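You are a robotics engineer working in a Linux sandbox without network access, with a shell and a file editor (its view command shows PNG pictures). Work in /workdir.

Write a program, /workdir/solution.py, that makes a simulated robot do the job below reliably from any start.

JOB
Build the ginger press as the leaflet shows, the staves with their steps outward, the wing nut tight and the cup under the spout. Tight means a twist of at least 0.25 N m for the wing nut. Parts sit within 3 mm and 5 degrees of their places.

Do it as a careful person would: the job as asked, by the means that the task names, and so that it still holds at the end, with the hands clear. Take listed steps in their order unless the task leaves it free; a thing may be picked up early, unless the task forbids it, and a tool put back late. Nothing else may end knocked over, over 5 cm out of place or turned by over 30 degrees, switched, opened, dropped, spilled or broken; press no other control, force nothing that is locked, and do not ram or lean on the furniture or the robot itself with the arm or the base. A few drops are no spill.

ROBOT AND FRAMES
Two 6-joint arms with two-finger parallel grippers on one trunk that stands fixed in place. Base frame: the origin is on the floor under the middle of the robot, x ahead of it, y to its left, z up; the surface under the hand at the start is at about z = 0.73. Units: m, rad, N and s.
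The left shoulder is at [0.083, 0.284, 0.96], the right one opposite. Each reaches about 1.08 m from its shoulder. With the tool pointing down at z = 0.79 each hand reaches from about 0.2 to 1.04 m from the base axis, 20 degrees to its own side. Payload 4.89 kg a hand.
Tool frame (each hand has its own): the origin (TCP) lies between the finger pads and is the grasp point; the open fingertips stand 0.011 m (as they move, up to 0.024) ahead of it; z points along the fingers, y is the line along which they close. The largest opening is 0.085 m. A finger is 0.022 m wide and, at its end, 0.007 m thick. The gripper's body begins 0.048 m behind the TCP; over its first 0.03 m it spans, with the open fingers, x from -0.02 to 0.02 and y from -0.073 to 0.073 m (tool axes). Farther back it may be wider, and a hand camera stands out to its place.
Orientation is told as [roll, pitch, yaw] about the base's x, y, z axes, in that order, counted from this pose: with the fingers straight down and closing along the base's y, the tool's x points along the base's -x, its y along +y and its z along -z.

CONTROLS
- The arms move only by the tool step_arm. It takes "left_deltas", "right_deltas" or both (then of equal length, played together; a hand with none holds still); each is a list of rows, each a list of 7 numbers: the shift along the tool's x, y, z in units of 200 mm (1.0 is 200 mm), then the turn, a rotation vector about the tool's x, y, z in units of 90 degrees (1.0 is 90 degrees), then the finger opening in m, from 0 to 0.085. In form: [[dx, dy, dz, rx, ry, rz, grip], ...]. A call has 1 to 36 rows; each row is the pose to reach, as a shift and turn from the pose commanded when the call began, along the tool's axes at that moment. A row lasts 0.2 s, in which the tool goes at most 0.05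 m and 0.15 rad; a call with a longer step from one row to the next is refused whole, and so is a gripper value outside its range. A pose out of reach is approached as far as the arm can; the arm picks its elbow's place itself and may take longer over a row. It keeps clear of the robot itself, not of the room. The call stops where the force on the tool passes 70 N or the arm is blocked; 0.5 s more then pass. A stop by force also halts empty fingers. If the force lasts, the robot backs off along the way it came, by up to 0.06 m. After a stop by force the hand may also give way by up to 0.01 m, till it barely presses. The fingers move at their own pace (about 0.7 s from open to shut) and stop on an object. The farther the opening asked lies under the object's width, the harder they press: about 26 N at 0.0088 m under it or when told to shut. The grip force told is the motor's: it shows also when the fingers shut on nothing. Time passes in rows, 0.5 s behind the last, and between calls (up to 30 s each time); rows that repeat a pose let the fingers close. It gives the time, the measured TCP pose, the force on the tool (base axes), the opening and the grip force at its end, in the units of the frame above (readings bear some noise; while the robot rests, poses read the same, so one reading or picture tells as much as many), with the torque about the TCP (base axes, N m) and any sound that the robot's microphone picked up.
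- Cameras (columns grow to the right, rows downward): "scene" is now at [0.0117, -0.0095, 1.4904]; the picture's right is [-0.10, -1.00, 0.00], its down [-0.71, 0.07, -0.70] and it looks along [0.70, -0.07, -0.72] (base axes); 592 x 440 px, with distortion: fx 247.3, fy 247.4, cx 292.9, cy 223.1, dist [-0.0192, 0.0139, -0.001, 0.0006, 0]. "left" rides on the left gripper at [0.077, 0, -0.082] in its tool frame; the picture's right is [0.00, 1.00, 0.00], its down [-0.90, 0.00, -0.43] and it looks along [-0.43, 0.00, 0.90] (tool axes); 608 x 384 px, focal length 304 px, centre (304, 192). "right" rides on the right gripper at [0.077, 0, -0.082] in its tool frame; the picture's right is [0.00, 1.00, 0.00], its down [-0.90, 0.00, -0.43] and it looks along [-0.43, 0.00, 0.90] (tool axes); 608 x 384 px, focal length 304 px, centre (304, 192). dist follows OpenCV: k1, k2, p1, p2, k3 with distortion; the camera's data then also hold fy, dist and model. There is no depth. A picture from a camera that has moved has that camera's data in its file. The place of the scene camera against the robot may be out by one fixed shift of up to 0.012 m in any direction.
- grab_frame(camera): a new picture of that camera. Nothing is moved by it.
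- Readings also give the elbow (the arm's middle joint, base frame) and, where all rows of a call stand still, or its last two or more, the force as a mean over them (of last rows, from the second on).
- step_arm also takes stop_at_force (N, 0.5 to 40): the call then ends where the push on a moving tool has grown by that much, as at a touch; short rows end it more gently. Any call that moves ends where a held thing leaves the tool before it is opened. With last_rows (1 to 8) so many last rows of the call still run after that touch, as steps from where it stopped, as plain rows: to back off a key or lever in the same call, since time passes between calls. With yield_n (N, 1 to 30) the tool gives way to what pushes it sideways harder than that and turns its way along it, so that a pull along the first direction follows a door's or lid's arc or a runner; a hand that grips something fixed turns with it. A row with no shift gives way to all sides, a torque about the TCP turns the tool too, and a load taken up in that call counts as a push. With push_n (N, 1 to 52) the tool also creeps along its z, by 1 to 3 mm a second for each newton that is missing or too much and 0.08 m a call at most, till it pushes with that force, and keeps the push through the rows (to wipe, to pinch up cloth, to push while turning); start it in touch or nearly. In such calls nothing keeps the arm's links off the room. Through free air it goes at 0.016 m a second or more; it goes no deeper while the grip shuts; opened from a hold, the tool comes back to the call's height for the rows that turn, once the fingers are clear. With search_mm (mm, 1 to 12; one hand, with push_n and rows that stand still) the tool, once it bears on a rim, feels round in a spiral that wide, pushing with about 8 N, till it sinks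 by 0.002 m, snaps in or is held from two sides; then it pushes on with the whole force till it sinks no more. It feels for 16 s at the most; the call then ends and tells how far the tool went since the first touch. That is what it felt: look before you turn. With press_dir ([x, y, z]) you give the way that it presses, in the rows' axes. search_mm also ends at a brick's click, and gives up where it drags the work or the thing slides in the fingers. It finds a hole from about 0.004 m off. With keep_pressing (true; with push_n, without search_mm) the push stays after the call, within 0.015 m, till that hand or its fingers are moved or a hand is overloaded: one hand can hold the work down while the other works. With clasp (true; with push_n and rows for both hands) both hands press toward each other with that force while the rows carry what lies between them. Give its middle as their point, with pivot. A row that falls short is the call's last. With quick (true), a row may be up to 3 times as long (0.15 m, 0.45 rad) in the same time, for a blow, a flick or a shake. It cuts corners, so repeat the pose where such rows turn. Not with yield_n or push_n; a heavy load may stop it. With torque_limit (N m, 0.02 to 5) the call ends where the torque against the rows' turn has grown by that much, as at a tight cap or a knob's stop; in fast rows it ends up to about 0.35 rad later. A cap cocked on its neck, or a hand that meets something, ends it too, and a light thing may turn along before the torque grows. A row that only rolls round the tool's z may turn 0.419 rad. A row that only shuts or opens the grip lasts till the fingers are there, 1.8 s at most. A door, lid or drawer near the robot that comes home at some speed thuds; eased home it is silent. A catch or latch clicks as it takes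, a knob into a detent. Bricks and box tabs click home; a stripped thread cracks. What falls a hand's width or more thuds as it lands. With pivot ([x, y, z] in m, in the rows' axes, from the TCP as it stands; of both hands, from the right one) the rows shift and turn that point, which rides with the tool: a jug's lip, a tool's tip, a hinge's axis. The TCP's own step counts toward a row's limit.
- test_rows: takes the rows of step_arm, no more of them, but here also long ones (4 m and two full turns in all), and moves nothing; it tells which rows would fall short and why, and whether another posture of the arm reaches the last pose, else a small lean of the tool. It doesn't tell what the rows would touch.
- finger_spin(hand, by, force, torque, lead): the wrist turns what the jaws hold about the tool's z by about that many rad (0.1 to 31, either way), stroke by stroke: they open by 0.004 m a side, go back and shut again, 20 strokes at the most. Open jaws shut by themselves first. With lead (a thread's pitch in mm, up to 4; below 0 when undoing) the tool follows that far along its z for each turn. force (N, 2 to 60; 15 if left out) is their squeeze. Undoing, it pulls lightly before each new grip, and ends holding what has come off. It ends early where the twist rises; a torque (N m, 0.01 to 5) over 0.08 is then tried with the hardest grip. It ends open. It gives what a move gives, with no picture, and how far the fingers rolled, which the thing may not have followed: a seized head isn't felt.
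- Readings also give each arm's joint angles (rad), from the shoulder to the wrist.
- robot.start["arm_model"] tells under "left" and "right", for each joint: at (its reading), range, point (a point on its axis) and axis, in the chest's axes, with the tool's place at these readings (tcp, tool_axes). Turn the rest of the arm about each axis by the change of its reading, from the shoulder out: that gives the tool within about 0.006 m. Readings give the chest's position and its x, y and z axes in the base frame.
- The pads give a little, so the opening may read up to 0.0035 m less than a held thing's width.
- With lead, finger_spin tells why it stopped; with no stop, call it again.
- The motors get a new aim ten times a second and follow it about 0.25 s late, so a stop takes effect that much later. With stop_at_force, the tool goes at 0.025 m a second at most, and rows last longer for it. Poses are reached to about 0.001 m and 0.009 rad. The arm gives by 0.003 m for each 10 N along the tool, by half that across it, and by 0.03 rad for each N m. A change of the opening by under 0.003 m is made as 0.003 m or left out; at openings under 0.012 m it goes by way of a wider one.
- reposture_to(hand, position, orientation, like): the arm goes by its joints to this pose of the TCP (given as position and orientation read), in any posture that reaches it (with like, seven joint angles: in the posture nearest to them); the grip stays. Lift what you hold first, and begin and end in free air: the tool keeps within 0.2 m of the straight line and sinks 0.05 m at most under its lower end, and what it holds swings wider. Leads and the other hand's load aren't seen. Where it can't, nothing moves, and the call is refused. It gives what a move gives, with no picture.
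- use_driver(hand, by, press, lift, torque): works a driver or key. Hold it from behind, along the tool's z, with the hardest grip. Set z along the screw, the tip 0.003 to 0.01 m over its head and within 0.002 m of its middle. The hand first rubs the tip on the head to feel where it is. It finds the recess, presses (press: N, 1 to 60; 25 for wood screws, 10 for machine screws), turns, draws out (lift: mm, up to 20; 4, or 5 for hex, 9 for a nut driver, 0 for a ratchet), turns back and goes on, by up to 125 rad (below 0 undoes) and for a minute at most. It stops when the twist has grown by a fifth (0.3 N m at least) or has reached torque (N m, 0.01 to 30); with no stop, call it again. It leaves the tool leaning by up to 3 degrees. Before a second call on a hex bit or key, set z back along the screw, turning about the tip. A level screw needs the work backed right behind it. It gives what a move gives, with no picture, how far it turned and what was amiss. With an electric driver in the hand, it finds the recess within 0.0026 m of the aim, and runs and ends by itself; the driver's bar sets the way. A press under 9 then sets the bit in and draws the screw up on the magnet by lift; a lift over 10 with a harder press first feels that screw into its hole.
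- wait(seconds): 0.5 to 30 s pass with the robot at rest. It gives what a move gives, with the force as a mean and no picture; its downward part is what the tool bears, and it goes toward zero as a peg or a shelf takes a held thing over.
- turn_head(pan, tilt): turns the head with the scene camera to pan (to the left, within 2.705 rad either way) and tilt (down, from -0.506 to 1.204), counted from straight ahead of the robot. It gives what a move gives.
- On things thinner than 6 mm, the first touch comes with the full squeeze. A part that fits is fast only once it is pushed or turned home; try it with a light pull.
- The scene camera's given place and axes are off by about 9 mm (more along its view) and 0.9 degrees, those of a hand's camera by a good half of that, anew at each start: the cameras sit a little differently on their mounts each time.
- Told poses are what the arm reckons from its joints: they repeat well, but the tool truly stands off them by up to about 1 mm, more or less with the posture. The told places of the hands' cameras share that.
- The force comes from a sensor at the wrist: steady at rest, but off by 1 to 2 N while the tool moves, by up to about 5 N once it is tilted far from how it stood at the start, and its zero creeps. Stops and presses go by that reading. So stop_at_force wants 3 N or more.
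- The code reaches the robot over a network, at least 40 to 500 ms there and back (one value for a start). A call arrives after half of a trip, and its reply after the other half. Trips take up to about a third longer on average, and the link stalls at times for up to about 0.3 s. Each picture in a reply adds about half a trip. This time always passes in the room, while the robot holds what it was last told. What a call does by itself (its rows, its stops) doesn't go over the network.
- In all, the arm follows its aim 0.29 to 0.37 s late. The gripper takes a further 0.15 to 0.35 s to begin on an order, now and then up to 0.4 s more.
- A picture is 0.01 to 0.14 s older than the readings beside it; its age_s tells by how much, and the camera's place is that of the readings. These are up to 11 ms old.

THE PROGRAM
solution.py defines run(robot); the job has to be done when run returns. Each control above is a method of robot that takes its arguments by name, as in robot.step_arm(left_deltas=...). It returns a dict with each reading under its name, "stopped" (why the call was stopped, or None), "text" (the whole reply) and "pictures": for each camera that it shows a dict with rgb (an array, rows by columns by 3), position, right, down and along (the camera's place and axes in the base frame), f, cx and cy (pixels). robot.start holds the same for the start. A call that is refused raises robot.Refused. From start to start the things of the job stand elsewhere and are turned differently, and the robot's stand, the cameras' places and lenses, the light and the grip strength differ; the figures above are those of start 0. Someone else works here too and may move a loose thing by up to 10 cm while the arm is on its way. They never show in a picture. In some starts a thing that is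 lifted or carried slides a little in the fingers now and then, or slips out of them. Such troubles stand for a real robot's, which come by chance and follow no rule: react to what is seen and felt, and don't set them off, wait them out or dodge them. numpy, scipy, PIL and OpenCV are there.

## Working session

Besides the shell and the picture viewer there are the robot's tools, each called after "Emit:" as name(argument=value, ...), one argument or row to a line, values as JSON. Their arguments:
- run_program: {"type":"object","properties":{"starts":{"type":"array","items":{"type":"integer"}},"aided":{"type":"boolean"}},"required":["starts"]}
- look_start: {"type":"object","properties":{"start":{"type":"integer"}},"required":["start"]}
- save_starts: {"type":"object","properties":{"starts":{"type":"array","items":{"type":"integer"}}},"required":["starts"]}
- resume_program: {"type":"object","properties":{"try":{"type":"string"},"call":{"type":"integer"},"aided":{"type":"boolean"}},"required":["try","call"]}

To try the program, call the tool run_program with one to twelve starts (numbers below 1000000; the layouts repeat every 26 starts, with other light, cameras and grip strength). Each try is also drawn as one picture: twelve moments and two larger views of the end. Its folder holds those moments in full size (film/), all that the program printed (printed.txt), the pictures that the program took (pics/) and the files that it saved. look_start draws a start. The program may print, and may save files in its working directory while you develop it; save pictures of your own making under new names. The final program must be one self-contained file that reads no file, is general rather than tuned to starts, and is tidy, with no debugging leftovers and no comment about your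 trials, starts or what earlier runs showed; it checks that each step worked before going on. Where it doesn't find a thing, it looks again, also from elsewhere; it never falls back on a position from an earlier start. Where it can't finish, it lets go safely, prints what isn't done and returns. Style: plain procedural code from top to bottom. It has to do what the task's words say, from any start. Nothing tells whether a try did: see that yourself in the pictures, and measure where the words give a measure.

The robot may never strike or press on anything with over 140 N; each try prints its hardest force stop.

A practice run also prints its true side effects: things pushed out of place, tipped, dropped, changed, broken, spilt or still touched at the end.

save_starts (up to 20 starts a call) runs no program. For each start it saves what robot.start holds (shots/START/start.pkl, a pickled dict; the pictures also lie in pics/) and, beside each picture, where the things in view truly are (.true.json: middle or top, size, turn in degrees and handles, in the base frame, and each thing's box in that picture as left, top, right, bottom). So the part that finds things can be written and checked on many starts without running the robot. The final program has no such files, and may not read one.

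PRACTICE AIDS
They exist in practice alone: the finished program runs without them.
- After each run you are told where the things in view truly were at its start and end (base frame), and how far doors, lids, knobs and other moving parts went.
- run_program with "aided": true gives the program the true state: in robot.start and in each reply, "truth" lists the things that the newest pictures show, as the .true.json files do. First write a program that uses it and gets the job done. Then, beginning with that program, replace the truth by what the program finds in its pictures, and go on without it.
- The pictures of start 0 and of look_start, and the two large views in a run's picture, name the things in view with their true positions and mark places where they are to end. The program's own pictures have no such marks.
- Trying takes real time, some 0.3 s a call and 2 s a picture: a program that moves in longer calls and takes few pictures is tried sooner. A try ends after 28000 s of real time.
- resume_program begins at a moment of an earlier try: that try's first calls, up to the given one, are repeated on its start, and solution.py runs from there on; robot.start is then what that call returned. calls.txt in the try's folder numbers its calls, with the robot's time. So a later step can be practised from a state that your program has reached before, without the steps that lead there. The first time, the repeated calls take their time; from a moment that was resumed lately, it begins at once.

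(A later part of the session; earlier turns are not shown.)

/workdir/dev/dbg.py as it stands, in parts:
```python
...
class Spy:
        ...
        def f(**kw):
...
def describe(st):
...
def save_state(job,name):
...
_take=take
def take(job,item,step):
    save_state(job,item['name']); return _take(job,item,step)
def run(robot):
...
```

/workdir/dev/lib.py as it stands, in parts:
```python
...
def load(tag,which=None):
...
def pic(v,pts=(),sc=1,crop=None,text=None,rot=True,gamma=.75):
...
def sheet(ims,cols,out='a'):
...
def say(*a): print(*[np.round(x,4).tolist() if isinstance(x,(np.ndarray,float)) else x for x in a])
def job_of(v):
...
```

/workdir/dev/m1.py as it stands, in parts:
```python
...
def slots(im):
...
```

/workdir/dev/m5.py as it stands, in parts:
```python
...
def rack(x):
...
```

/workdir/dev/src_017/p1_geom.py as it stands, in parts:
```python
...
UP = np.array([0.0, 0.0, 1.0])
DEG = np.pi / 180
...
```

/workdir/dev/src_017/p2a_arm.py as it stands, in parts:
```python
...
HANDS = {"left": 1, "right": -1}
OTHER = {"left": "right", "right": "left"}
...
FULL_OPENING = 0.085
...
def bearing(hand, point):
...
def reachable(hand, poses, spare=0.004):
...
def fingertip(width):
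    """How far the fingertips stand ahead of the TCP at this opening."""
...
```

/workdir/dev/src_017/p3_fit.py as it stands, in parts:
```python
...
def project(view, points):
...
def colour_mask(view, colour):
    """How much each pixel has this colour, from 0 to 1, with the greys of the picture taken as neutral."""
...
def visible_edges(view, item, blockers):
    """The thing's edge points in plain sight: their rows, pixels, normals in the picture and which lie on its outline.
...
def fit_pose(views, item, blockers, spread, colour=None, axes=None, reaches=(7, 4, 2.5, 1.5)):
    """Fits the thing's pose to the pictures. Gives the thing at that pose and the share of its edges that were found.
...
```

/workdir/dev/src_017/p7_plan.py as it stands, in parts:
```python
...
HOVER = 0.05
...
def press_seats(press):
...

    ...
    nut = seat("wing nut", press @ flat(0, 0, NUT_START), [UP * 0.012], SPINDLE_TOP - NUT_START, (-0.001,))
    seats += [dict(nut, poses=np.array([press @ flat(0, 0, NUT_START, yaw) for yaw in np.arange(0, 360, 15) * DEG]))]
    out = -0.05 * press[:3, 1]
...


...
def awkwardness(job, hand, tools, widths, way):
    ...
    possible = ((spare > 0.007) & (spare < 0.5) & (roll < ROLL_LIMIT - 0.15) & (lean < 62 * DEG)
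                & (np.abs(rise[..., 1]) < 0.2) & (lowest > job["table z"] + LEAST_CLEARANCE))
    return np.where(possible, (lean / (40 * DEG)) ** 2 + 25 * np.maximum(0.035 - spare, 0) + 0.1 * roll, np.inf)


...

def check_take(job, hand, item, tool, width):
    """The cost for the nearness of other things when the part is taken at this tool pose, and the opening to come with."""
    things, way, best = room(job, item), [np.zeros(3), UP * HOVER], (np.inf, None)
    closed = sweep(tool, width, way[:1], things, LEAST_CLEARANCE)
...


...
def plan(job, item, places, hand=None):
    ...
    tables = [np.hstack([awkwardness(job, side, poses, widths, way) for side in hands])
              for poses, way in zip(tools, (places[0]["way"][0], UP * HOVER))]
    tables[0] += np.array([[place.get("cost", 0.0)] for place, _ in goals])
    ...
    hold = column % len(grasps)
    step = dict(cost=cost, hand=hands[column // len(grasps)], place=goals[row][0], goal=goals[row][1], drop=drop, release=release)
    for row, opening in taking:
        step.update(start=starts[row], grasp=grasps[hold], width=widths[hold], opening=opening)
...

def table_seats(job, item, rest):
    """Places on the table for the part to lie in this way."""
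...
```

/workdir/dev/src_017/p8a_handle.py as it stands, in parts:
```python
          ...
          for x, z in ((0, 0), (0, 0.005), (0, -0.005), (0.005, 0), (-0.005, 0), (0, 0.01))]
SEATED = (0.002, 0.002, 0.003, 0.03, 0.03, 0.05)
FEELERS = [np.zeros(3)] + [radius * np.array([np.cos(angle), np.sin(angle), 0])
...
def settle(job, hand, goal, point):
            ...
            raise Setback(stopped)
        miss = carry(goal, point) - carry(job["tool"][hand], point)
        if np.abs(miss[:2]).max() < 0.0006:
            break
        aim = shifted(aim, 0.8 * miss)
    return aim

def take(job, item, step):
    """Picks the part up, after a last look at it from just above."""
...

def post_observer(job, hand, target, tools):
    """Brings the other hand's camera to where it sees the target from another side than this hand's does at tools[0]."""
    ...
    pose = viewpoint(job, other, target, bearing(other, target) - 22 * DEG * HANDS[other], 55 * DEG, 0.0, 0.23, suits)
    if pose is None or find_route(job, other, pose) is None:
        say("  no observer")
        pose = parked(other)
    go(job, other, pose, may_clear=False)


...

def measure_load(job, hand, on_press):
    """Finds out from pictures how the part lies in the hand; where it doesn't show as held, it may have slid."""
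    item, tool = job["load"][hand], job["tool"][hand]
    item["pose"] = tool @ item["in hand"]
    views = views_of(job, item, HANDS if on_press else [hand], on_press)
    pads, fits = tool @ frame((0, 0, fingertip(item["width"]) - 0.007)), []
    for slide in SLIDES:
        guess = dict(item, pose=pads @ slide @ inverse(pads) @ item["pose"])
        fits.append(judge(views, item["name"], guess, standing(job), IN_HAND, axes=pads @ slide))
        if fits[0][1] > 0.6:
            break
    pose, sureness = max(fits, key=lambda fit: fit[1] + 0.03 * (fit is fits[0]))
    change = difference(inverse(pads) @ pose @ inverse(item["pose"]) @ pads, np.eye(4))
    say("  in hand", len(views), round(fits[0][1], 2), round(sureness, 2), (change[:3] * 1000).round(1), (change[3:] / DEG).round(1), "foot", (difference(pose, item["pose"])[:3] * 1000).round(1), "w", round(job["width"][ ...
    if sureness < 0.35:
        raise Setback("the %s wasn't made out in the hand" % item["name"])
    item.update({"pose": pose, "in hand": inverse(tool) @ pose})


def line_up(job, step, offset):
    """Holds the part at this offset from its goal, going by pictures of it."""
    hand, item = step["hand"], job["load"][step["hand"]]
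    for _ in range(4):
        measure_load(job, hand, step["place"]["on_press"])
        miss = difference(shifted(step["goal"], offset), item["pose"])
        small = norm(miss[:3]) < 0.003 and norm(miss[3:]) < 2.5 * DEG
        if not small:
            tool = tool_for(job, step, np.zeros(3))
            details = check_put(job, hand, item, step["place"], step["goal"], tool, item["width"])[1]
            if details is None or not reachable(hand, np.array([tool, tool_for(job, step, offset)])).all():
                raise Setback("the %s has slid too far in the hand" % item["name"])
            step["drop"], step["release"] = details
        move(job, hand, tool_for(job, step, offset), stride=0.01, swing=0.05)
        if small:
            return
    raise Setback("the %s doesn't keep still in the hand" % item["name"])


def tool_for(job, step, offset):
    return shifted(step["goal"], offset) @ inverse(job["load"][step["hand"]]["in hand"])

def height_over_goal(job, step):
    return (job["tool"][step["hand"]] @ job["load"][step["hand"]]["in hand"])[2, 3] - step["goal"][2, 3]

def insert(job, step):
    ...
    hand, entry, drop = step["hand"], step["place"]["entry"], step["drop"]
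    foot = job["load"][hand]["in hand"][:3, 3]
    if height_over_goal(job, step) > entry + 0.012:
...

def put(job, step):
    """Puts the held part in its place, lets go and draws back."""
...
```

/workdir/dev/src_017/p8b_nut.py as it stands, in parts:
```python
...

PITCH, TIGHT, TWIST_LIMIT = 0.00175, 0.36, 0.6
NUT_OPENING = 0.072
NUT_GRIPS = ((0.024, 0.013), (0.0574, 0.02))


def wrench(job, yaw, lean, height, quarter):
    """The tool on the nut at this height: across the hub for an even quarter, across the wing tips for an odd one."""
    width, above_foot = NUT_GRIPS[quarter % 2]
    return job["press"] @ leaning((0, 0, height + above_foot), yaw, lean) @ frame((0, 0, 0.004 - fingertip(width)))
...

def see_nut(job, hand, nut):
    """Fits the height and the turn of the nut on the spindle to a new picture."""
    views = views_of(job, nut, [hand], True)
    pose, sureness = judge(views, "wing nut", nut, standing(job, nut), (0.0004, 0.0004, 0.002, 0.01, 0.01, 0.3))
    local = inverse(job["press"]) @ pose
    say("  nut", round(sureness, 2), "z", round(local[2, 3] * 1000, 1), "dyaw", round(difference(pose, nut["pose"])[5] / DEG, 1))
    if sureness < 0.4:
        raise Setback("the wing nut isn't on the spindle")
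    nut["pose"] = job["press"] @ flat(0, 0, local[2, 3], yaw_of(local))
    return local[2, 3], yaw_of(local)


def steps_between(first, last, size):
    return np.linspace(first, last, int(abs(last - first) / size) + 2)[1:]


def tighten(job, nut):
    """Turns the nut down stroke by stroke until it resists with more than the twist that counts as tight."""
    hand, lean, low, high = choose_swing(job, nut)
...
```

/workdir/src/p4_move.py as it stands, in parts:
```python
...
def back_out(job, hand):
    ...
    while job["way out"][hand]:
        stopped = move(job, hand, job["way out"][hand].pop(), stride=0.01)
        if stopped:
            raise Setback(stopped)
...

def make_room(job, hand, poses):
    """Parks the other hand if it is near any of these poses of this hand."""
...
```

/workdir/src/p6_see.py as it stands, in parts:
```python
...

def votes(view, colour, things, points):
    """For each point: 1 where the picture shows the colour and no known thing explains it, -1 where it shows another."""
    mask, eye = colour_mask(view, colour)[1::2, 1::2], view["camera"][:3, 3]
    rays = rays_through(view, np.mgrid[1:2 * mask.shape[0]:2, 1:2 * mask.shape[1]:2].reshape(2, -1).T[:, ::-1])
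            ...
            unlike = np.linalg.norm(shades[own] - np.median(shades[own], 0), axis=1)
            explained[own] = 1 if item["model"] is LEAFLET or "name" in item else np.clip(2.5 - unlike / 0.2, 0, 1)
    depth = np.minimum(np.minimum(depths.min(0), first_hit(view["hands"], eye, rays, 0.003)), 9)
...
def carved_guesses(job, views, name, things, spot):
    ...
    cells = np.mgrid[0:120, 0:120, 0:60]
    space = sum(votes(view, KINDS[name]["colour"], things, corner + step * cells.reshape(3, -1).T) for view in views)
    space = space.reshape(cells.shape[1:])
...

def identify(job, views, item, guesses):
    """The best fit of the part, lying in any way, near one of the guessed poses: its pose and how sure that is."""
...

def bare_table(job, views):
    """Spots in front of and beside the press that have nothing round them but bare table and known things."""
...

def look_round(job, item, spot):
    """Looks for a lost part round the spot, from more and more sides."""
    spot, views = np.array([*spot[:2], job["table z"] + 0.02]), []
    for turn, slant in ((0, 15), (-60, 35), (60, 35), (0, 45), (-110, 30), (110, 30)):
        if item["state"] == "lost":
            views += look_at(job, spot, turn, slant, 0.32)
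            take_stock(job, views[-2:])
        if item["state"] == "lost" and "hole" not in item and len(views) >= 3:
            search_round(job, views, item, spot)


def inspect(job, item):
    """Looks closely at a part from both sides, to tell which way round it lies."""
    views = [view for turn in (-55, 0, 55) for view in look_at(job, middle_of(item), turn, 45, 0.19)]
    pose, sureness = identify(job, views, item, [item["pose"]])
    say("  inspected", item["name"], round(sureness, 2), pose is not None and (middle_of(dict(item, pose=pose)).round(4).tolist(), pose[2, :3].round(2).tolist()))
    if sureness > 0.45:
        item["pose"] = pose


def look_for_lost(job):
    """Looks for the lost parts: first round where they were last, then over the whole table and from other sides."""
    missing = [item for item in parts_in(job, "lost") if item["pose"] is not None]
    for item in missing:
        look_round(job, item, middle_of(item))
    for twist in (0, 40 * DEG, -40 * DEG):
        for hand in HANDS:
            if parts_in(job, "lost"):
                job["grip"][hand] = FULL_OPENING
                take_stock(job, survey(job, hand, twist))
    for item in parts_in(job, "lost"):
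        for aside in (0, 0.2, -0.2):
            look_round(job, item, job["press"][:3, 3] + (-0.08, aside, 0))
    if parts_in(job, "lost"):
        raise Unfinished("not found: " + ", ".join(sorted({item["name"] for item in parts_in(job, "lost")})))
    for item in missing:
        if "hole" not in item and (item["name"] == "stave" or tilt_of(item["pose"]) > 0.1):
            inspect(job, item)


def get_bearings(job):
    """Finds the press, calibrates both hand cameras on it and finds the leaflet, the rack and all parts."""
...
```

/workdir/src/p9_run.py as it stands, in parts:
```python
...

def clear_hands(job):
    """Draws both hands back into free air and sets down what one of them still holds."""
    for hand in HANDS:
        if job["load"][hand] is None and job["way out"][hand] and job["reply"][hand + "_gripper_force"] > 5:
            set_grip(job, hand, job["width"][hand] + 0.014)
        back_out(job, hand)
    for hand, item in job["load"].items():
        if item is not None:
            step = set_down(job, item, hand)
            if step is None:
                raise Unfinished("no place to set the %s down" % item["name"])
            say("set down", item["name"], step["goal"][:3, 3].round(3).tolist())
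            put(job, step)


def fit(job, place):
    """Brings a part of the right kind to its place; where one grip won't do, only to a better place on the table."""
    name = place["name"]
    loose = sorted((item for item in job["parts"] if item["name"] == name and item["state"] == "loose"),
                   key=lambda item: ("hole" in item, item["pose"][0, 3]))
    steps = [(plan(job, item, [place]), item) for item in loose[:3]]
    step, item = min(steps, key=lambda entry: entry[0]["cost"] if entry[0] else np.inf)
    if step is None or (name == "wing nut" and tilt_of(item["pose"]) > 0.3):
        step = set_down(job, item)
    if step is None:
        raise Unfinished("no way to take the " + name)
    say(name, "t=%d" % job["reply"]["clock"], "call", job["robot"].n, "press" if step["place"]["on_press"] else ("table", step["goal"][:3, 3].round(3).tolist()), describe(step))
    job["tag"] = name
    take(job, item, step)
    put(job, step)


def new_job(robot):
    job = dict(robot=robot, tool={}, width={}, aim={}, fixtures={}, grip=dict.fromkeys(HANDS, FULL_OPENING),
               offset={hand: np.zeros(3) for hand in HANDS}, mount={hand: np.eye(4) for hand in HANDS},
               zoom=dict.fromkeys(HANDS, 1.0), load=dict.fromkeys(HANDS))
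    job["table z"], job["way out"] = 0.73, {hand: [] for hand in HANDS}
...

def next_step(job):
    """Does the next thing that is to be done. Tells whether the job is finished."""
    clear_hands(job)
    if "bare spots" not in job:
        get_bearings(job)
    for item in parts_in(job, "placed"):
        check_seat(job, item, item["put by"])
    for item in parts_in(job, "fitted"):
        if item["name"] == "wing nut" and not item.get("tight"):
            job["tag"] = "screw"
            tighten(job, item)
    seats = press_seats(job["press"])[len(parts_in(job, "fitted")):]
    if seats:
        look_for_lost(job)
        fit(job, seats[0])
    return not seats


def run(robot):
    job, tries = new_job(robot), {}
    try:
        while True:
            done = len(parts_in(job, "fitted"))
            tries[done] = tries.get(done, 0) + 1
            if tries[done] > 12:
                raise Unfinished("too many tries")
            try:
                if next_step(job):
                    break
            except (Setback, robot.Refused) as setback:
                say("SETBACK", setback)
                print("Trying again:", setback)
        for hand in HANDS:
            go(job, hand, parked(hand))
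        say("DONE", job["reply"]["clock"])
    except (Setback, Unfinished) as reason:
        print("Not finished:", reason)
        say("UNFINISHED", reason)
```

```bash
cd /workdir && python3 - <<'E'
p='src/p6_see.py'; s=open(p).read()
a=s.index('def identify('); b=s.index('def bare_table(')
s=s[:a]+'''def levelled(job, name, guess):
    """The pose nearest to the guess in which the part lies level on the table or on the rack."""
    sort = KINDS[name]
    turn, rest = min(((pose @ inverse(rest), rest) for pose in variants(name, guess) for rest in sort["rests"]),
                     key=lambda entry: tilt_of(entry[0]))
    x, y, z = carry(guess, sort["model"]["middle"]) - carry(rest, sort["model"]["middle"])
    return flat(x, y, job["table z"] + RACK["high"][2] * (z > job["table z"] + RACK["high"][2] / 2), yaw_of(turn)) @ rest


def could_lie(job, item, pose):
    """Whether the part would touch something at this pose, yet lie in nothing but the rack's holes or the disc's slots."""
    posed, things = thing(item["model"], pose), room(job, item)
    solid = [other for other in things if tilt_of(pose) % np.pi > 0.5 or other["model"] not in (RACK, PRESS)]
    return distance(posed, things, 0.005) < 0.004 and distance(posed, solid, 0.0) > -0.004


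def identify(job, views, item, guesses):
    """The best fit of the part, lying in any way, near one of the guessed poses: its pose and how sure that is."""
    name, things = item["name"], standing(job, item)
    rough = [judge(views, name, dict(item, pose=guess), things, FALLEN) for guess in guesses]
    fits = []
    for guess, _ in sorted(rough, key=lambda fit: -fit[1])[:2]:
        for swap in lookalikes(name):
            for start, spread, bonus in ((guess @ swap, FALLEN, 0.0), (levelled(job, name, guess @ swap), LYING, 0.05)):
                pose, sureness = judge(views, name, dict(item, pose=start), things, spread)
                if could_lie(job, item, pose):
                    fits.append((pose, sureness + bonus))
    say("    identify", name, len(guesses), sorted([round(fit[1], 2) for fit in fits])[::-1][:6])
    return max(fits, key=lambda fit: fit[1], default=(None, 0.0))


def search_round(job, views, item, spot, guesses):
    """Looks in pictures from several sides for a part that may have fallen on or against something near the spot."""
    things = standing(job, item)
    if KINDS[item["name"]]["colour"] is None:
        found = [guess["pose"] for view in views for rise in (0, 0.012, 0.025)
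                 for guess in ring_guesses(job, view, item["name"], things, rise)]
    else:
        found = carved_guesses(job, views, item["name"], things, spot)
    pose, sureness = identify(job, views, item, guesses + found)
    item.update(dict(pose=pose, state="loose") if sureness > 0.55 else dict(state="lost"))
    say("  search_round", item["name"], item["state"], round(sureness, 2), pose is not None and (middle_of(dict(item, pose=pose)).round(4).tolist(), pose[2, :3].round(2).tolist(), round(yaw_of(pose) / DEG)))


'''+s[b:]
a=s.index('def look_round('); b=s.index('def get_bearings(')
s=s[:a]+'''def look_round(job, item, spot):
    """Looks for a lost part round the spot, from more and more sides."""
    spot, views = np.array([*spot[:2], job["table z"] + 0.02]), []
    for turn, slant in ((0, 15), (-60, 35), (60, 35), (0, 45), (-110, 30), (110, 30)):
        if item["state"] == "lost":
            views += look_at(job, spot, turn, slant, 0.32)
            take_stock(job, views[-2:])
        if item["state"] == "lost" and "hole" not in item and len(views) >= 3:
            search_round(job, views, item, spot, [item["goal"]] if "goal" in item else [])


def inspect(job, item):
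    """Looks closely at a part from three sides, to make sure how it lies and which way round."""
    spot = middle_of(item)
    views = [view for turn, slant in ((-65, 50), (0, 20), (65, 50)) for view in look_at(job, spot, turn, slant, 0.19)]
    if len(views) > 1:
        search_round(job, views, item, spot, [item["pose"]])


def look_for_lost(job):
    """Looks for the lost parts: first round where they were last, then over the whole table and from other sides."""
    missing = [item for item in parts_in(job, "lost") if item["pose"] is not None]
    for item in missing:
        look_round(job, item, middle_of(item))
    for twist in (0, 40 * DEG, -40 * DEG):
        for hand in HANDS:
            if parts_in(job, "lost"):
                job["grip"][hand] = FULL_OPENING
                take_stock(job, survey(job, hand, twist))
    for item in parts_in(job, "lost"):
        for aside in (0, 0.2, -0.2):
            look_round(job, item, job["press"][:3, 3] + (-0.08, aside, 0))
    if parts_in(job, "lost"):
        raise Unfinished("not found: " + ", ".join(sorted({item["name"] for item in parts_in(job, "lost")})))
    for item in missing:
        if "hole" not in item:
            inspect(job, item)
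    if parts_in(job, "lost"):
        raise Setback("what was seen from afar is another thing")


'''+s[b:]
open(p,'w').write(s)
E
cat > dev/t17.py <<'E'
exec(open('/workdir/dev/lib.py').read())
ims=[]
for tag,ns in (('017_start6',[45,46,50]),('017_start6',[45,46,50,58,66]),('017_start6',[49,58,66])):
    vs=load(tag,ns); job=job_of(vs[0]); it=[p for p in job['parts'] if p['state']=='lost'][0]
    t=time.time(); search_round(job,vs,it,middle_of(it),[]); print(time.time()-t)
    for v in vs[-3:]:
        c=project(v,middle_of(it)[None])[0]; ims.append(pic(v,[visible_edges(v,it,standing(job,it))[1]],sc=2,crop=(*c,130,110)))
sheet(ims,5)
E
python3 dev/t17.py
```

```text
Traceback (most recent call last):
  File "/workdir/dev/t17.py", line 5, in <module>
    t=time.time(); search_round(job,vs,it,middle_of(it),[]); print(time.time()-t)
                   ~~~~~~~~~~~~^^^^^^^^^^^^^^^^^^^^^^^^^^^^
  File "<string>", line 1262, in search_round
  File "<string>", line 1248, in identify
  File "<string>", line 1235, in could_lie
ValueError: The truth value of an array with more than one element is ambiguous. Use a.any() or a.all()
```

```bash
cd /workdir && python3 - <<'E'
p='src/p6_see.py'; s=open(p).read()
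s=s.replace('''    solid = [other for other in things if tilt_of(pose) % np.pi > 0.5 or other["model"] not in (RACK, PRESS)]
''','''    fits_hole = item["name"] == "stave" and abs(pose[2, 2]) > 0.85
    solid = [other for other in things if not (fits_hole and (other["model"] is RACK or other["model"] is PRESS))]
''')
open(p,'w').write(s)
E
python3 dev/t17.py
```

```text
    identify stave 4 [0.92, 0.9, 0.89, 0.88, 0.83, 0.8]
  search_round stave loose 0.92 ([0.6761, 0.0534, 0.7549], [1.0, 0.0, -0.0], -73)
4.148721694946289
    identify stave 4 [0.88, 0.85, 0.83, 0.82, 0.8, 0.77]
  search_round stave loose 0.88 ([0.6762, 0.0533, 0.7547], [1.0, -0.0, -0.0], -107)
6.594086170196533
    identify stave 4 [0.84, 0.78, 0.78, 0.78, 0.77, 0.76]
  search_round stave loose 0.84 ([0.6762, 0.0532, 0.7548], [1.0, -0.0, -0.0], -125)
4.105773687362671
```

View /workdir/view/a.png

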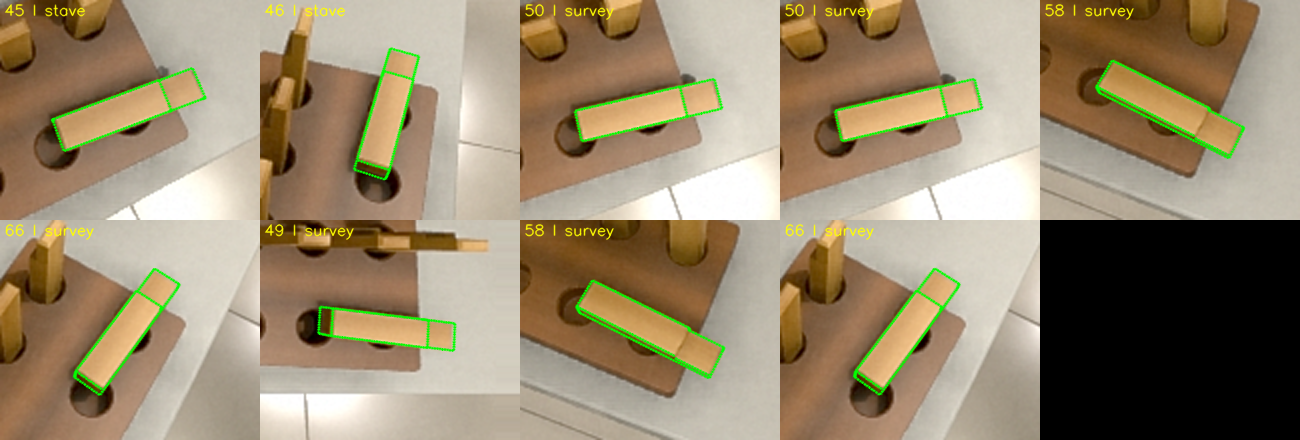

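```bash
cd /workdir && python3 - <<'E'
def sub(p,old,new,n=1):
    s=open(p).read(); assert s.count(old)>=1,(p,old); open(p,'w').write(s.replace(old,new))
def block(p,a,b,new):
    s=open(p).read(); i=s.index(a); j=s.index(b,i) if b else len(s); open(p,'w').write(s[:i]+new+s[j:])

# ---- p4
p='src/p4_move.py'
sub(p,'''        stopped = move(job, hand, job["way out"][hand].pop(), stride=0.01)
''','''        stopped = move(job, hand, job["way out"][hand][-1], stride=0.01)
        job["way out"][hand].pop()
''')
block(p,'def make_room(',None,'''def make_room(job, hand, poses, opening):
    """Parks the other hand if it is near any of these poses of this hand."""
    other = OTHER[hand]
    if not all(arms_are_apart(hand, pose, opening, job["tool"][other], job["width"][other], 0.022) for pose in poses):
        go(job, other, parked(other))
''')

# ---- p6
p='src/p6_see.py'
sub(p,'def votes(view, colour, things, points):\n    """For each point: 1 where the picture shows the colour and','def votes(view, name, things, points):\n    """For each point: 1 where the picture shows the part\'s colour and')
sub(p,'mask, eye = colour_mask(view, colour)[1::2, 1::2]','mask, eye = colour_mask(view, KINDS[name]["colour"])[1::2, 1::2]')
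sub(p,'item["model"] is LEAFLET or "name" in item else','item["model"] is LEAFLET or item.get("name") == name else')
sub(p,'votes(view, KINDS[name]["colour"], things,','votes(view, name, things,')

# ---- p7
p='src/p7_plan.py'
sub(p,'for yaw in np.arange(0, 360, 15) * DEG]))]','for yaw in np.arange(0, 360, 10) * DEG]))]')
sub(p,'(np.abs(rise[..., 1]) < 0.2)','(np.abs(rise[..., 1]) < 0.65)')
sub(p,'''    return np.where(possible, (lean / (40 * DEG)) ** 2 + 25 * np.maximum(0.035 - spare, 0) + 0.1 * roll, np.inf)
''','''    cost = (lean / (40 * DEG)) ** 2 + 25 * np.maximum(0.035 - spare, 0) + 0.1 * roll + 2 * np.abs(rise[..., 1])
    return np.where(possible, cost, np.inf)
''')
sub(p,'''def check_take(''','''def way_up(job, item):
    """The lift that frees the part from where it lies: on the press, to over the spindle."""
    points = carry(inverse(job["press"]) @ item["pose"], item["model"]["points"])
    on_press = np.hypot(*points[:, :2].T).min() < DISC_RADIUS and points[:, 2].max() > 0
    return UP * max(HOVER, on_press * (SPINDLE_TOP + 0.008 - points[:, 2].min()))


def check_take(''')
sub(p,'[np.zeros(3), UP * HOVER], (np.inf, None)','[np.zeros(3), way_up(job, item)], (np.inf, None)')
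sub(p,'(places[0]["way"][0], UP * HOVER))','(places[0]["way"][0], way_up(job, item)))')
sub(p,'''    step = dict(cost=cost, hand=hands[column // len(grasps)], place=goals[row][0], goal=goals[row][1], drop=drop, release=release)
''','''    step = dict(item=item, cost=cost, hand=hands[column // len(grasps)], place=goals[row][0], goal=goals[row][1],
                drop=drop, release=release)
''')
block(p,'def table_seats(',None,'''def table_seats(job, item, rest, heading):
    """Places on the table for the part to lie in this way; upright, those turned toward the heading are the better.

    Their costs vary a little by chance, so that a place which led nowhere isn't chosen over and over.
    """
    upright, places = rest[2, 2] > 0.99, []
    period = 2 * np.pi / (KINDS[item["name"]]["turns"] if upright else 1)
    for spot, cost in handy_spots(job, item):
        for yaw in np.arange(0, period - 0.01, 30 * DEG):
            extra = upright * 0.4 * abs(wrap(yaw, period)) + job["dice"].uniform(0, 0.5)
            places.append(dict(seat(item["name"], flat(*spot, heading + yaw) @ rest, [UP * 0.04], drops=(0.0,), on_press=False),
                               cost=cost + extra))
    return places


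def set_down(job, item, heading, hand=None):
    """A plan that puts the part on the table, as nearly upright as can be; None if there is none."""
    for rest in sorted(KINDS[item["name"]]["rests"], key=tilt_of):
        places = table_seats(job, item, rest, heading)
        step = plan(job, item, places, hand) if places else None
        if step is not None:
            return step
    return None


def next_plan(job, place):
    """The plan that brings a part to the place or, where one grip won't do, to a better place on the table.

    A stave that is out of the rack goes before those in it. None if no part of that kind can be taken.
    """
    loose = sorted((item for item in parts_in(job, "loose") if item["name"] == place["name"]),
                   key=lambda item: item["pose"][0, 3])
    free, racked = [item for item in loose if "hole" not in item], [item for item in loose if "hole" in item]
    ready = [item for item in free if tilt_of(item["pose"]) < 1.0]
    for items, direct in ((ready, True), (free, False), (racked[:3], True), (racked[3:], True), (racked, False)):
        steps = [plan(job, item, [place]) if direct else set_down(job, item, yaw_of(place["poses"][0])) for item in items]
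        if any(steps):
            return min(filter(None, steps), key=lambda step: step["cost"])
    return None
''')

# ---- p8a
p='src/p8a_handle.py'
sub(p,'SEATED = (','RACKED = (0.0006, 0.0006, 0.0003, 0.008, 0.008, 0.03)\nSEATED = (')
block(p,'def take(','def post_observer(','''def last_look(job, hand, item):
    """The part's pose in a new picture from just above, and how sure that is. A racked stave goes by the whole rack."""
    view = take_view(job, hand)
    if "hole" not in item:
        return judge([view], item["name"], item, standing(job, item))
    rack = thing(rack_with([other["hole"] for other in job["parts"] if "hole" in other]), job["fixtures"]["rack"]["pose"])
    rack, share = fit_pose([view], rack, beside_rack(job), (0.003, 0.003, 0.0003, 0.003, 0.003, 0.03), reaches=(4, 2.5, 1.5))
    say("  rack", round(share, 2), (difference(rack["pose"], job["fixtures"]["rack"]["pose"])[[0, 1, 2, 5]] * (1000, 1000, 1000, 1 / DEG)).round(1))
    if share < 0.3:
        return item["pose"], 0.0
    set_rack(job, rack["pose"])
    return judge([view], "stave", item, standing(job, item), RACKED, reaches=(2.5, 1.5))


def miss(item, what):
    """Notes that the part isn't as it was thought to be, so that it is looked for anew."""
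    item.update(state="lost", misses=item.get("misses", 0) + 1)
    if item["misses"] > 1:
        item.pop("hole", None)
    raise Setback(what % item["name"])


def take(job, step):
    """Picks the part up, after a last look at it from just above."""
    hand, item, tool = step["hand"], step["item"], step["start"] @ step["grasp"]
    own_turn, lift = inverse(item["pose"]) @ step["start"], way_up(job, item)
    make_room(job, hand, [tool, shifted(tool, lift)], step["opening"])
    job["grip"][hand] = step["opening"]
    go(job, hand, shifted(tool, lift))
    pose, sureness = last_look(job, hand, item)
    moved = difference(pose @ own_turn @ step["grasp"], tool)
    say("  seen", item["name"], round(sureness, 2), (moved[:3] * 1000).round(1), (moved[3:] / DEG).round(1))
    if sureness < 0.4:
        miss(item, "the %s isn't where it was")
    item["pose"], tool = pose @ own_turn, nudged(tool, moved)
    if norm(moved[:3]) > 0.004 or norm(moved[3:]) > 12 * DEG:
        raise Setback("the %s has shifted" % item["name"])
    job["way out"][hand] = [shifted(tool, lift)]
    aim = settle(job, hand, shifted(tool, lift - UP * 0.02), np.zeros(3))
    stopped = move(job, hand, shifted(aim, UP * 0.02 - lift), stride=0.004, stop_at_force=7)
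    if stopped and job["tool"][hand][2, 3] > tool[2, 3] + 0.002:
        miss(item, "the fingers met something over the %s")
    width = set_grip(job, hand, step["width"] - SQUEEZE.get(item["name"], 0.012))
    say("  grip", round(step["width"] * 1000, 1), round(width * 1000, 1), job["reply"][hand + "_gripper_force"], job["reply"][hand + "_ft_force"], (difference(job["tool"][hand], tool)[:3] * 1000).round(1))
    if not -0.004 < width - step["width"] < 0.0025:
        set_grip(job, hand, step["opening"])
        miss(item, "the fingers didn't close on the %s as they should")
    item.pop("hole", None)
    item.update({"state": "held", "in hand": inverse(step["grasp"]), "width": step["width"]})
    job["load"][hand] = item
    back_out(job, hand)


''')
sub(p,'''    if pose is None or find_route(job, other, pose) is None:
        say("  no observer")
        pose = parked(other)
    go(job, other, pose, may_clear=False)
''','''    if pose is None or not try_going(job, other, pose):
        say("  no observer")
        try_going(job, other, parked(other))
''')
block(p,'def measure_load(','def tool_for(','''def measure_load(job, hand, on_press):
    """Finds out from pictures how the part lies in the hand, where it may have slid. Tells whether it was made out."""
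    item, tool = job["load"][hand], job["tool"][hand]
    item["pose"] = tool @ item["in hand"]
    views, things = views_of(job, item, HANDS if on_press else [hand], on_press), standing(job)
    if not views:
        return False
    pads = tool @ frame((0, 0, fingertip(item["width"]) - 0.007))
    fits = [judge(views, item["name"], item, things, IN_HAND, axes=pads, reaches=(3, 2.5, 1.5))]
    for slide in SLIDES if fits[0][1] < 0.68 else SLIDES[:1]:
        guess = dict(item, pose=pads @ slide @ inverse(pads) @ item["pose"])
        fits.append(judge(views, item["name"], guess, things, IN_HAND, axes=pads @ slide))
    pose, sureness = max(fits, key=lambda fit: fit[1] + 0.03 * (fit is fits[0]))
    change = difference(inverse(pads) @ pose @ inverse(item["pose"]) @ pads, np.eye(4))
    say("  in hand", len(views), round(fits[0][1], 2), round(sureness, 2), (change[:3] * 1000).round(1), (change[3:] / DEG).round(1), "foot", (difference(pose, item["pose"])[:3] * 1000).round(1), "w", round(job["width"][hand] * 1000, 1))
    if sureness > 0.35:
        item.update({"pose": pose, "in hand": inverse(tool) @ pose})
    return sureness > 0.35


def line_up(job, step, offset):
    """Holds the part at this offset from its goal, going by pictures of it."""
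    hand, item, on_press = step["hand"], step["item"], step["place"]["on_press"]
    for _ in range(4):
        if not measure_load(job, hand, on_press) and on_press:
            raise Setback("the %s wasn't made out in the hand" % item["name"])
        off = difference(shifted(step["goal"], offset), item["pose"])
        small = norm(off[:3]) < 0.003 and norm(off[3:]) < 2.5 * DEG
        if not small:
            tool = tool_for(job, step, np.zeros(3))
            details = check_put(job, hand, item, step["place"], step["goal"], tool, item["width"])[1]
            if details is None or not reachable(hand, np.array([tool, tool_for(job, step, offset)])).all():
                raise Setback("the %s has slid too far in the hand" % item["name"])
            step["drop"], step["release"] = details
            make_room(job, hand, [tool, tool_for(job, step, offset)], job["width"][hand])
        move(job, hand, tool_for(job, step, offset), stride=0.01, swing=0.05)
        if small:
            return
    raise Setback("the %s doesn't keep still in the hand" % item["name"])


''')
sub(p,'''inverse(job["load"][step["hand"]]["in hand"])''','''inverse(step["item"]["in hand"])''')
sub(p,'''job["load"][step["hand"]]["in hand"])[2, 3]''','''step["item"]["in hand"])[2, 3]''')
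sub(p,'''foot = job["load"][hand]["in hand"][:3, 3]''','''foot = step["item"]["in hand"][:3, 3]''')
sub(p,'''        miss = carry(goal, point) - carry(job["tool"][hand], point)
        if np.abs(miss[:2]).max() < 0.0006:
            break
        aim = shifted(aim, 0.8 * miss)''','''        off = carry(goal, point) - carry(job["tool"][hand], point)
        if np.abs(off[:2]).max() < 0.0006:
            break
        aim = shifted(aim, 0.8 * off)''')
block(p,'def put(',None,'''def lower(job, hand, height):
    """Lowers the hand's load, which hangs at about this height, until it bears on something."""
    for depth, stride in ((height - 0.006, 0.004), (0.012, 0.001)):
        if move(job, hand, shifted(job["aim"][hand], -UP * depth), stride=stride, stop_at_force=4):
            return


def release(job, hand, opening, **record):
    """Lets go, notes what has become of the part and draws back."""
    job["load"][hand].update(record)
    job["load"][hand] = None
    set_grip(job, hand, opening)
    back_out(job, hand)


def put(job, step):
    """Puts the held part in its place, lets go and draws back."""
    hand, place, item = step["hand"], step["place"], step["item"]
    tools = [tool_for(job, step, offset) for offset in place["way"] + [np.zeros(3)]]
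    make_room(job, hand, tools, step["release"])
    go(job, hand, tools[0])
    if place["on_press"]:
        item["goal"] = step["goal"]
        post_observer(job, hand, step["goal"][:3, 3] + place["way"][0], tools)
    for number, offset in enumerate(place["way"]):
        if number and move(job, hand, tool_for(job, step, offset), stride=0.005, stop_at_force=5):
            raise Setback("the %s met something on its way" % item["name"])
        line_up(job, step, offset)
        job["way out"][hand].append(job["aim"][hand])
    if place["on_press"]:
        insert(job, step)
    else:
        lower(job, hand, height_over_goal(job, step))
        say("  lowered", round(height_over_goal(job, step) * 1000, 1))
    release(job, hand, step["release"], pose=step["goal"], state="placed" if place["on_press"] else "loose", hand=hand)


def lay_aside(job, hand):
    """Sets the hand's load on the table: in a way in which it can lie or, failing that, just as it is held."""
    item = job["load"][hand]
    step = set_down(job, item, yaw_of(item["pose"]), hand)
    say("set down", item["name"], step and step["goal"][:3, 3].round(3).tolist())
    if step is not None:
        return put(job, step)
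    tool = job["aim"][hand]
    for spot, _ in handy_spots(job, item):
        if try_going(job, hand, shifted(tool, spot + 0.14 * UP - tool[:3, 3])):
            break
    job["way out"][hand] = [job["aim"][hand]]
    lower(job, hand, carry(job["aim"][hand] @ item["in hand"], item["model"]["points"])[:, 2].min() - job["table z"])
    return release(job, hand, item["width"] + 0.018, pose=job["tool"][hand] @ item["in hand"], state="lost")


def sits_at(item, pose, goal):
    """Whether the part at this pose is where the goal puts it."""
    off = carry(pose, item["model"]["middle"]) - carry(goal, item["model"]["middle"])
    return norm(off[:2]) < 0.004 and off[2] < 0.003 and tilt_of(pose) < 5 * DEG


def check_seat(job, item):
    """Makes sure by pictures, if need be from other sides, that the part sits in the place where it was put."""
    views, things, middle, hand = views_of(job, item, HANDS, True), standing(job, item), middle_of(item), item["hand"]
    for turn in (None, 0, 45 * DEG, -45 * DEG):
        if turn is not None:
            side = viewpoint(job, hand, middle, bearing(hand, middle) + turn, 55 * DEG, 0.0, 0.22)
            if side is None:
                continue
            go(job, hand, side)
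            views = views[-1:] + views_of(job, item, [hand], True)
        if not views:
            continue
        fits = [judge(views, item["name"], dict(item, pose=shifted(item["pose"], UP * rise)), things, SEATED)
                for rise in (0, 0.005, 0.01)]
        pose, sureness = max(fits, key=lambda fit: fit[1] + 0.03 * (fit is fits[0]))
        say("  seated", len(views), [round(f[1], 2) for f in fits], ((middle_of(dict(item, pose=pose)) - middle) * 1000).round(1), (difference(pose, item["pose"])[3:] / DEG).round(1))
        if sureness > (0.45 if KINDS[item["name"]]["colour"] else 0.27) and sits_at(item, pose, item["pose"]):
            item["state"] = "fitted"
            return
    miss(item, "the %s doesn't sit in its place")
''')

# ---- p9
p='src/p9_run.py'
block(p,'def clear_hands(','def new_job(','''def clear_hands(job):
    """Draws both hands back into free air and sets down what one of them still holds."""
    for hand in HANDS:
        if job["load"][hand] is None and job["way out"][hand] and job["reply"][hand + "_gripper_force"] > 5:
            set_grip(job, hand, job["width"][hand] + 0.014)
        back_out(job, hand)
    for hand in HANDS:
        if job["load"][hand] is not None:
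            lay_aside(job, hand)


def fill(job, place):
    """Brings a part of the right kind to its place or on its way there, unless one has fallen right into it."""
    loose = [item for item in parts_in(job, "loose") if item["name"] == place["name"]]
    for item in loose:
        goal = min(place["poses"], key=lambda pose: norm(difference(pose, item["pose"])))
        turn = norm(difference(goal, item["pose"])[3:])
        if sits_at(item, item["pose"], goal) and (turn < 6 * DEG or KINDS[item["name"]]["turns"] == ROUND):
            say("already in place", item["name"])
            item.update(pose=goal, state="fitted")
            return
    step = next_plan(job, place)
    if step is None:
        miss(loose[0], "there is no way to take the %s")
    say(place["name"], "t=%d" % job["reply"]["clock"], "call", job["robot"].n, "press" if step["place"]["on_press"] else ("table", step["goal"][:3, 3].round(3).tolist()), describe(step))
    job["tag"] = place["name"]
    take(job, step)
    put(job, step)


''')
sub(p,'load=dict.fromkeys(HANDS))','load=dict.fromkeys(HANDS), dice=np.random.default_rng(0))')
block(p,'def next_step(',None,'''def next_step(job):
    """Does the next thing that is to be done. Tells whether the job is finished."""
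    clear_hands(job)
    if "bare spots" not in job:
        get_bearings(job)
    for item in parts_in(job, "placed"):
        check_seat(job, item)
    for item in parts_in(job, "fitted"):
        if item["name"] == "wing nut" and not item.get("tight"):
            job["tag"] = "screw"
            tighten(job, item)
    seats = press_seats(job["press"])[len(parts_in(job, "fitted")):]
    if seats:
        look_for_lost(job, seats[0]["name"])
        fill(job, seats[0])
    return not seats


def build_press(job):
    """Goes through the steps, each with a limited number of tries."""
    tries = {}
    while True:
        done = len(parts_in(job, "fitted"))
        tries[done] = tries.get(done, 0) + 1
        if tries[done] > 20:
            raise Unfinished("too many tries at one step")
        try:
            if next_step(job):
                return
        except (Setback, job["robot"].Refused) as setback:
            say("SETBACK", setback)
            print("Trying again:", setback)


def withdraw(job):
    """Empties the hands and parks them clear of the work."""
    for _ in range(3):
        try:
            clear_hands(job)
            for hand in HANDS:
                go(job, hand, parked(hand))
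            return
        except (Setback, job["robot"].Refused) as setback:
            print("While drawing the hands back:", setback)


def run(robot):
    job = new_job(robot)
    try:
        build_press(job)
        say("DONE", job["reply"]["clock"])
        print("The press is built.")
    except Unfinished as reason:
        say("UNFINISHED", reason)
        print("Not finished:", reason)
        print("Not in place:", ", ".join(item["name"] for item in job["parts"] if item["state"] != "fitted") or "nothing")
        if not any(item.get("tight") for item in job["parts"]):
            print("The wing nut isn't tight.")
    withdraw(job)
''')
E
grep -n "look_for_lost" src/*.py
```

```text
src/p6_see.py:342:def look_for_lost(job):
src/p6_see.py:379:    look_for_lost(job)
src/p9_run.py:59:        look_for_lost(job, seats[0]["name"])
```

```bash
cd /workdir && python3 - <<'E'
def sub(p,old,new,n=1):
    s=open(p).read(); assert s.count(old)>=1,(p,old); open(p,'w').write(s.replace(old,new))
def block(p,a,b,new):
    s=open(p).read(); i=s.index(a); j=s.index(b,i) if b else len(s); open(p,'w').write(s[:i]+new+s[j:])
sub('src/p9_run.py','look_for_lost(job, seats[0]["name"])','look_for_lost(job)')
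p='src/p8b_nut.py'
sub(p,'''PITCH, TIGHT, TWIST_LIMIT = 0.00175, 0.36, 0.6
NUT_OPENING = 0.072
NUT_GRIPS = ((0.024, 0.013), (0.0574, 0.02))
''','''PITCH, NUT_OPENING = 0.00175, 0.072
# Twists in N m. The first two count from the friction of the thread's free run.
TIGHT, AMPLY_TIGHT, TWIST_LIMIT = 0.27, 0.35, 0.65
# Across the hub and across the wing tips: the width, the height over the nut's foot and how far the grip may slip round.
NUT_GRIPS = ((0.024, 0.013, 60 * DEG), (0.0574, 0.02, 22 * DEG))
''')
sub(p,'width, above_foot = NUT_GRIPS','width, above_foot, _ = NUT_GRIPS')
block(p,'def see_nut(','def steps_between(','''def see_nut(job, hand, nut):
    """Fits the height and the turn of the nut on the spindle to a new picture."""
    views, things, fits = views_of(job, nut, [hand], True), standing(job, nut), []
    for turn in (0, 20, -20, 40, -40, 65, -65, 90):
        guess = dict(nut, pose=nut["pose"] @ flat(0, 0, 0, turn * DEG))
        fits.append(judge(views, "wing nut", guess, things, (0.0004, 0.0004, 0.002, 0.01, 0.01, 0.3)))
        if fits[0][1] > 0.7:
            break
    pose, sureness = max(fits, key=lambda fit: fit[1])
    local = inverse(job["press"]) @ pose
    say("  nut", len(fits), round(sureness, 2), "z", round(local[2, 3] * 1000, 1), "dyaw", round(difference(pose, nut["pose"])[5] / DEG, 1))
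    if sureness < 0.4:
        miss(nut, "the %s isn't on the spindle")
    nut["pose"] = job["press"] @ flat(0, 0, local[2, 3], yaw_of(local))
    return local[2, 3], yaw_of(local)


''')
block(p,'def tighten(',None,'''def stroke(job, hand, nut, lean, yaw, swing, friction):
    """Swings the open fingers back from yaw, grips the nut and turns it on, to the end of the swing or till it is tight.

    Gives the tool's new yaw, the greatest twist and whether the nut has come to bear.
    """
    low, high = swing
    height, turn = see_nut(job, hand, nut)
    quarter = int((high - turn) // (np.pi / 2))
    start, (width, _, slip) = turn + quarter * np.pi / 2, NUT_GRIPS[quarter % 2]

    def screwed(to):
        return wrench(job, to, lean, height - 0.001 - PITCH * (start - to) / (2 * np.pi), quarter)

    stopped = play(job, hand, [wrench(job, each, lean, height, quarter) for each in steps_between(yaw, start, 0.13)])
    job["way out"][hand] = [shifted(job["aim"][hand], UP * 0.025)]
    idle = twist_on_nut(job, hand)
    if stopped or abs(set_grip(job, hand, width - 0.012) - width) > 0.004:
        raise Setback("the fingers didn't close on the wing nut as they should")
    pace = 0.12 if height > NUT_HOME + 0.003 else 0.04
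    bears = play(job, hand, [screwed(each) for each in steps_between(start, low, pace)], torque_limit=0.13 + max(friction, 0.04))
    yaw = low + np.pi / 2 + wrap(yaw_of(inverse(job["press"]) @ job["tool"][hand]) + np.pi / 2 - low)
    job["way out"][hand] = [shifted(job["aim"][hand], UP * 0.025)]
    twist, last = twist_on_nut(job, hand) - idle, max(low - 5 * DEG, yaw - slip)
    say("  stroke", quarter % 2, round(start / DEG), round(yaw / DEG), "w", round(job["width"][hand] * 1000, 1), "twist", round(idle, 3), round(twist, 3), job["reply"][hand + "_gripper_force"], "t", job["reply"]["clock"])
    trace = []
    while bears and twist < friction + AMPLY_TIGHT and yaw > last:
        yaw -= DEG
        peaked = play(job, hand, [screwed(yaw)], torque_limit=TWIST_LIMIT - twist)
        reading = twist_on_nut(job, hand) - idle
        twist = TWIST_LIMIT if peaked else max(twist, reading)
        trace.append(round(reading * 100) if not peaked else "P")
    nut["pose"] = job["press"] @ flat(0, 0, height - PITCH * (start - yaw) / (2 * np.pi), turn + yaw - start)
    set_grip(job, hand, NUT_OPENING)
    if trace:
        say("    trace", *trace, "idle after", round(twist_on_nut(job, hand), 3))
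    return yaw, twist, bool(bears)


def tighten(job, nut):
    """Turns the nut down stroke by stroke, until it bears on the washer with more than the twist that counts as tight."""
    hand, lean, *swing = choose_swing(job, nut)
    say("swing", hand, lean / DEG, swing[0] / DEG, swing[1] / DEG)
    go(job, OTHER[hand], parked(OTHER[hand]))
    job["grip"][hand] = NUT_OPENING
    go(job, hand, wrench(job, swing[0], lean, NUT_START + 0.012, 0))
    yaw, free_twists, bearing_twists = swing[0], [0.04], []
    for _ in range(45):
        friction = float(np.clip(np.median(free_twists), 0.02, 0.15))
        yaw, twist, bears = stroke(job, hand, nut, lean, yaw, swing, friction)
        (bearing_twists if bears else free_twists).append(twist)
        if twist >= friction + AMPLY_TIGHT or sum(each >= friction + TIGHT for each in bearing_twists) > 1:
            back_out(job, hand)
            if see_nut(job, hand, nut)[0] > NUT_HOME + 0.003:
                raise Unfinished("the wing nut jams before it is down")
            nut["tight"] = True
            return
    raise Unfinished("the wing nut doesn't get tight")
''')
sub('dev/dbg.py','''def take(job,item,step):
    save_state(job,item['name']); return _take(job,item,step)''','''def take(job,step):
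    save_state(job,step['item']['name']); return _take(job,step)''')
sub('dev/lib.py',"load=dict.fromkeys(HANDS))","load=dict.fromkeys(HANDS),dice=np.random.default_rng(0))")
E
cat dev/t15.py | head -30; cat dev/mkresume.py
```

```text
exec(open('/workdir/dev/lib.py').read())
def states(tag):
    S=[]
    with open(rdir(tag)+'/states.pkl','rb') as f:
        while True:
            try: S.append(pickle.load(f))
            except EOFError: return S
for tag in ('017_start1','017_start2'):
    s=states(tag)[-1]; v=load(tag,['stave'])[-1]
    for x in (s,v):
      for h in HANDS:
        T=x['aim'][h]; a=posture(h,T); print(tag,h,T[:3,3].round(3),T[:3,2].round(2),'roll',round(a['roll']/DEG),'spare',round(a['spare'],3),round(x['width'][h],3))
    job=job_of(s); print(arms_are_apart('left',s['aim']['left'],s['width']['left'],s['aim']['right'],s['width']['right']),[round(headroom(job,h,s['aim'][h],room(job),.03),4) for h in HANDS],[arm_is_clear(h,s['aim'][h],room(job),0) for h in HANDS])
import pickle,sys,glob,base64,zlib,numpy as np
d=sorted(glob.glob(f'/workdir/runs/*{sys.argv[1]}'))[-1]; S=[]
with open(d+'/states.pkl','rb') as f:
    while True:
        try: S.append(pickle.load(f))
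        except EOFError: break
done=lambda s:sum(p['state']=='fitted' for p in s['parts'])
if sys.argv[2][0]=='v':
    with open(d+'/views.pkl','rb') as f:
        while True:
            v=pickle.load(f)
            if v['n']==int(sys.argv[2][1:]): break
    s=dict(S[-1],**{k:v[k] for k in ('parts','fixtures','grip')},call=int(sys.argv[3]),aim={})
    for p in s['parts']:
        if p['state']=='held': p['state']='loose'; p['pose']=v['tool'][v['hand']]@p['in hand']; p['pose'][2,3]=s['press'][2,3]-.08
elif sys.argv[2][0]=='c': s=[s for s in S if s['call']==int(sys.argv[2][1:])][-1]
else: s=[s for s in S if done(s)==int(sys.argv[2])][0]
print(d,'call',s['call'],s['place'],s['clock'])
open('/workdir/dev/resume.py','w').write('''

import base64 as _b64, zlib as _zl
def get_bearings(job):
    s=_pk.loads(_zl.decompress(_b64.b64decode(%r)))
    job['robot'].n=s['call']
    job.update(parts=[dict(p,model=KINDS[p['name']]['model']) for p in s['parts']],offset=s['offset'],mount=s['mount'],zoom=s['zoom'],aim=s['aim'],grip=s['grip'])
    set_press(job,s['press']); job['bare spots']=s['bare']
    for k,m in (('rack',RACK),('leaflet',LEAFLET)): job['fixtures'][k]=thing(m,s['fixtures'][k])
    note(job,job['robot'].start)
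'''%base64.b64encode(zlib.compress(pickle.dumps(s))).decode())
```

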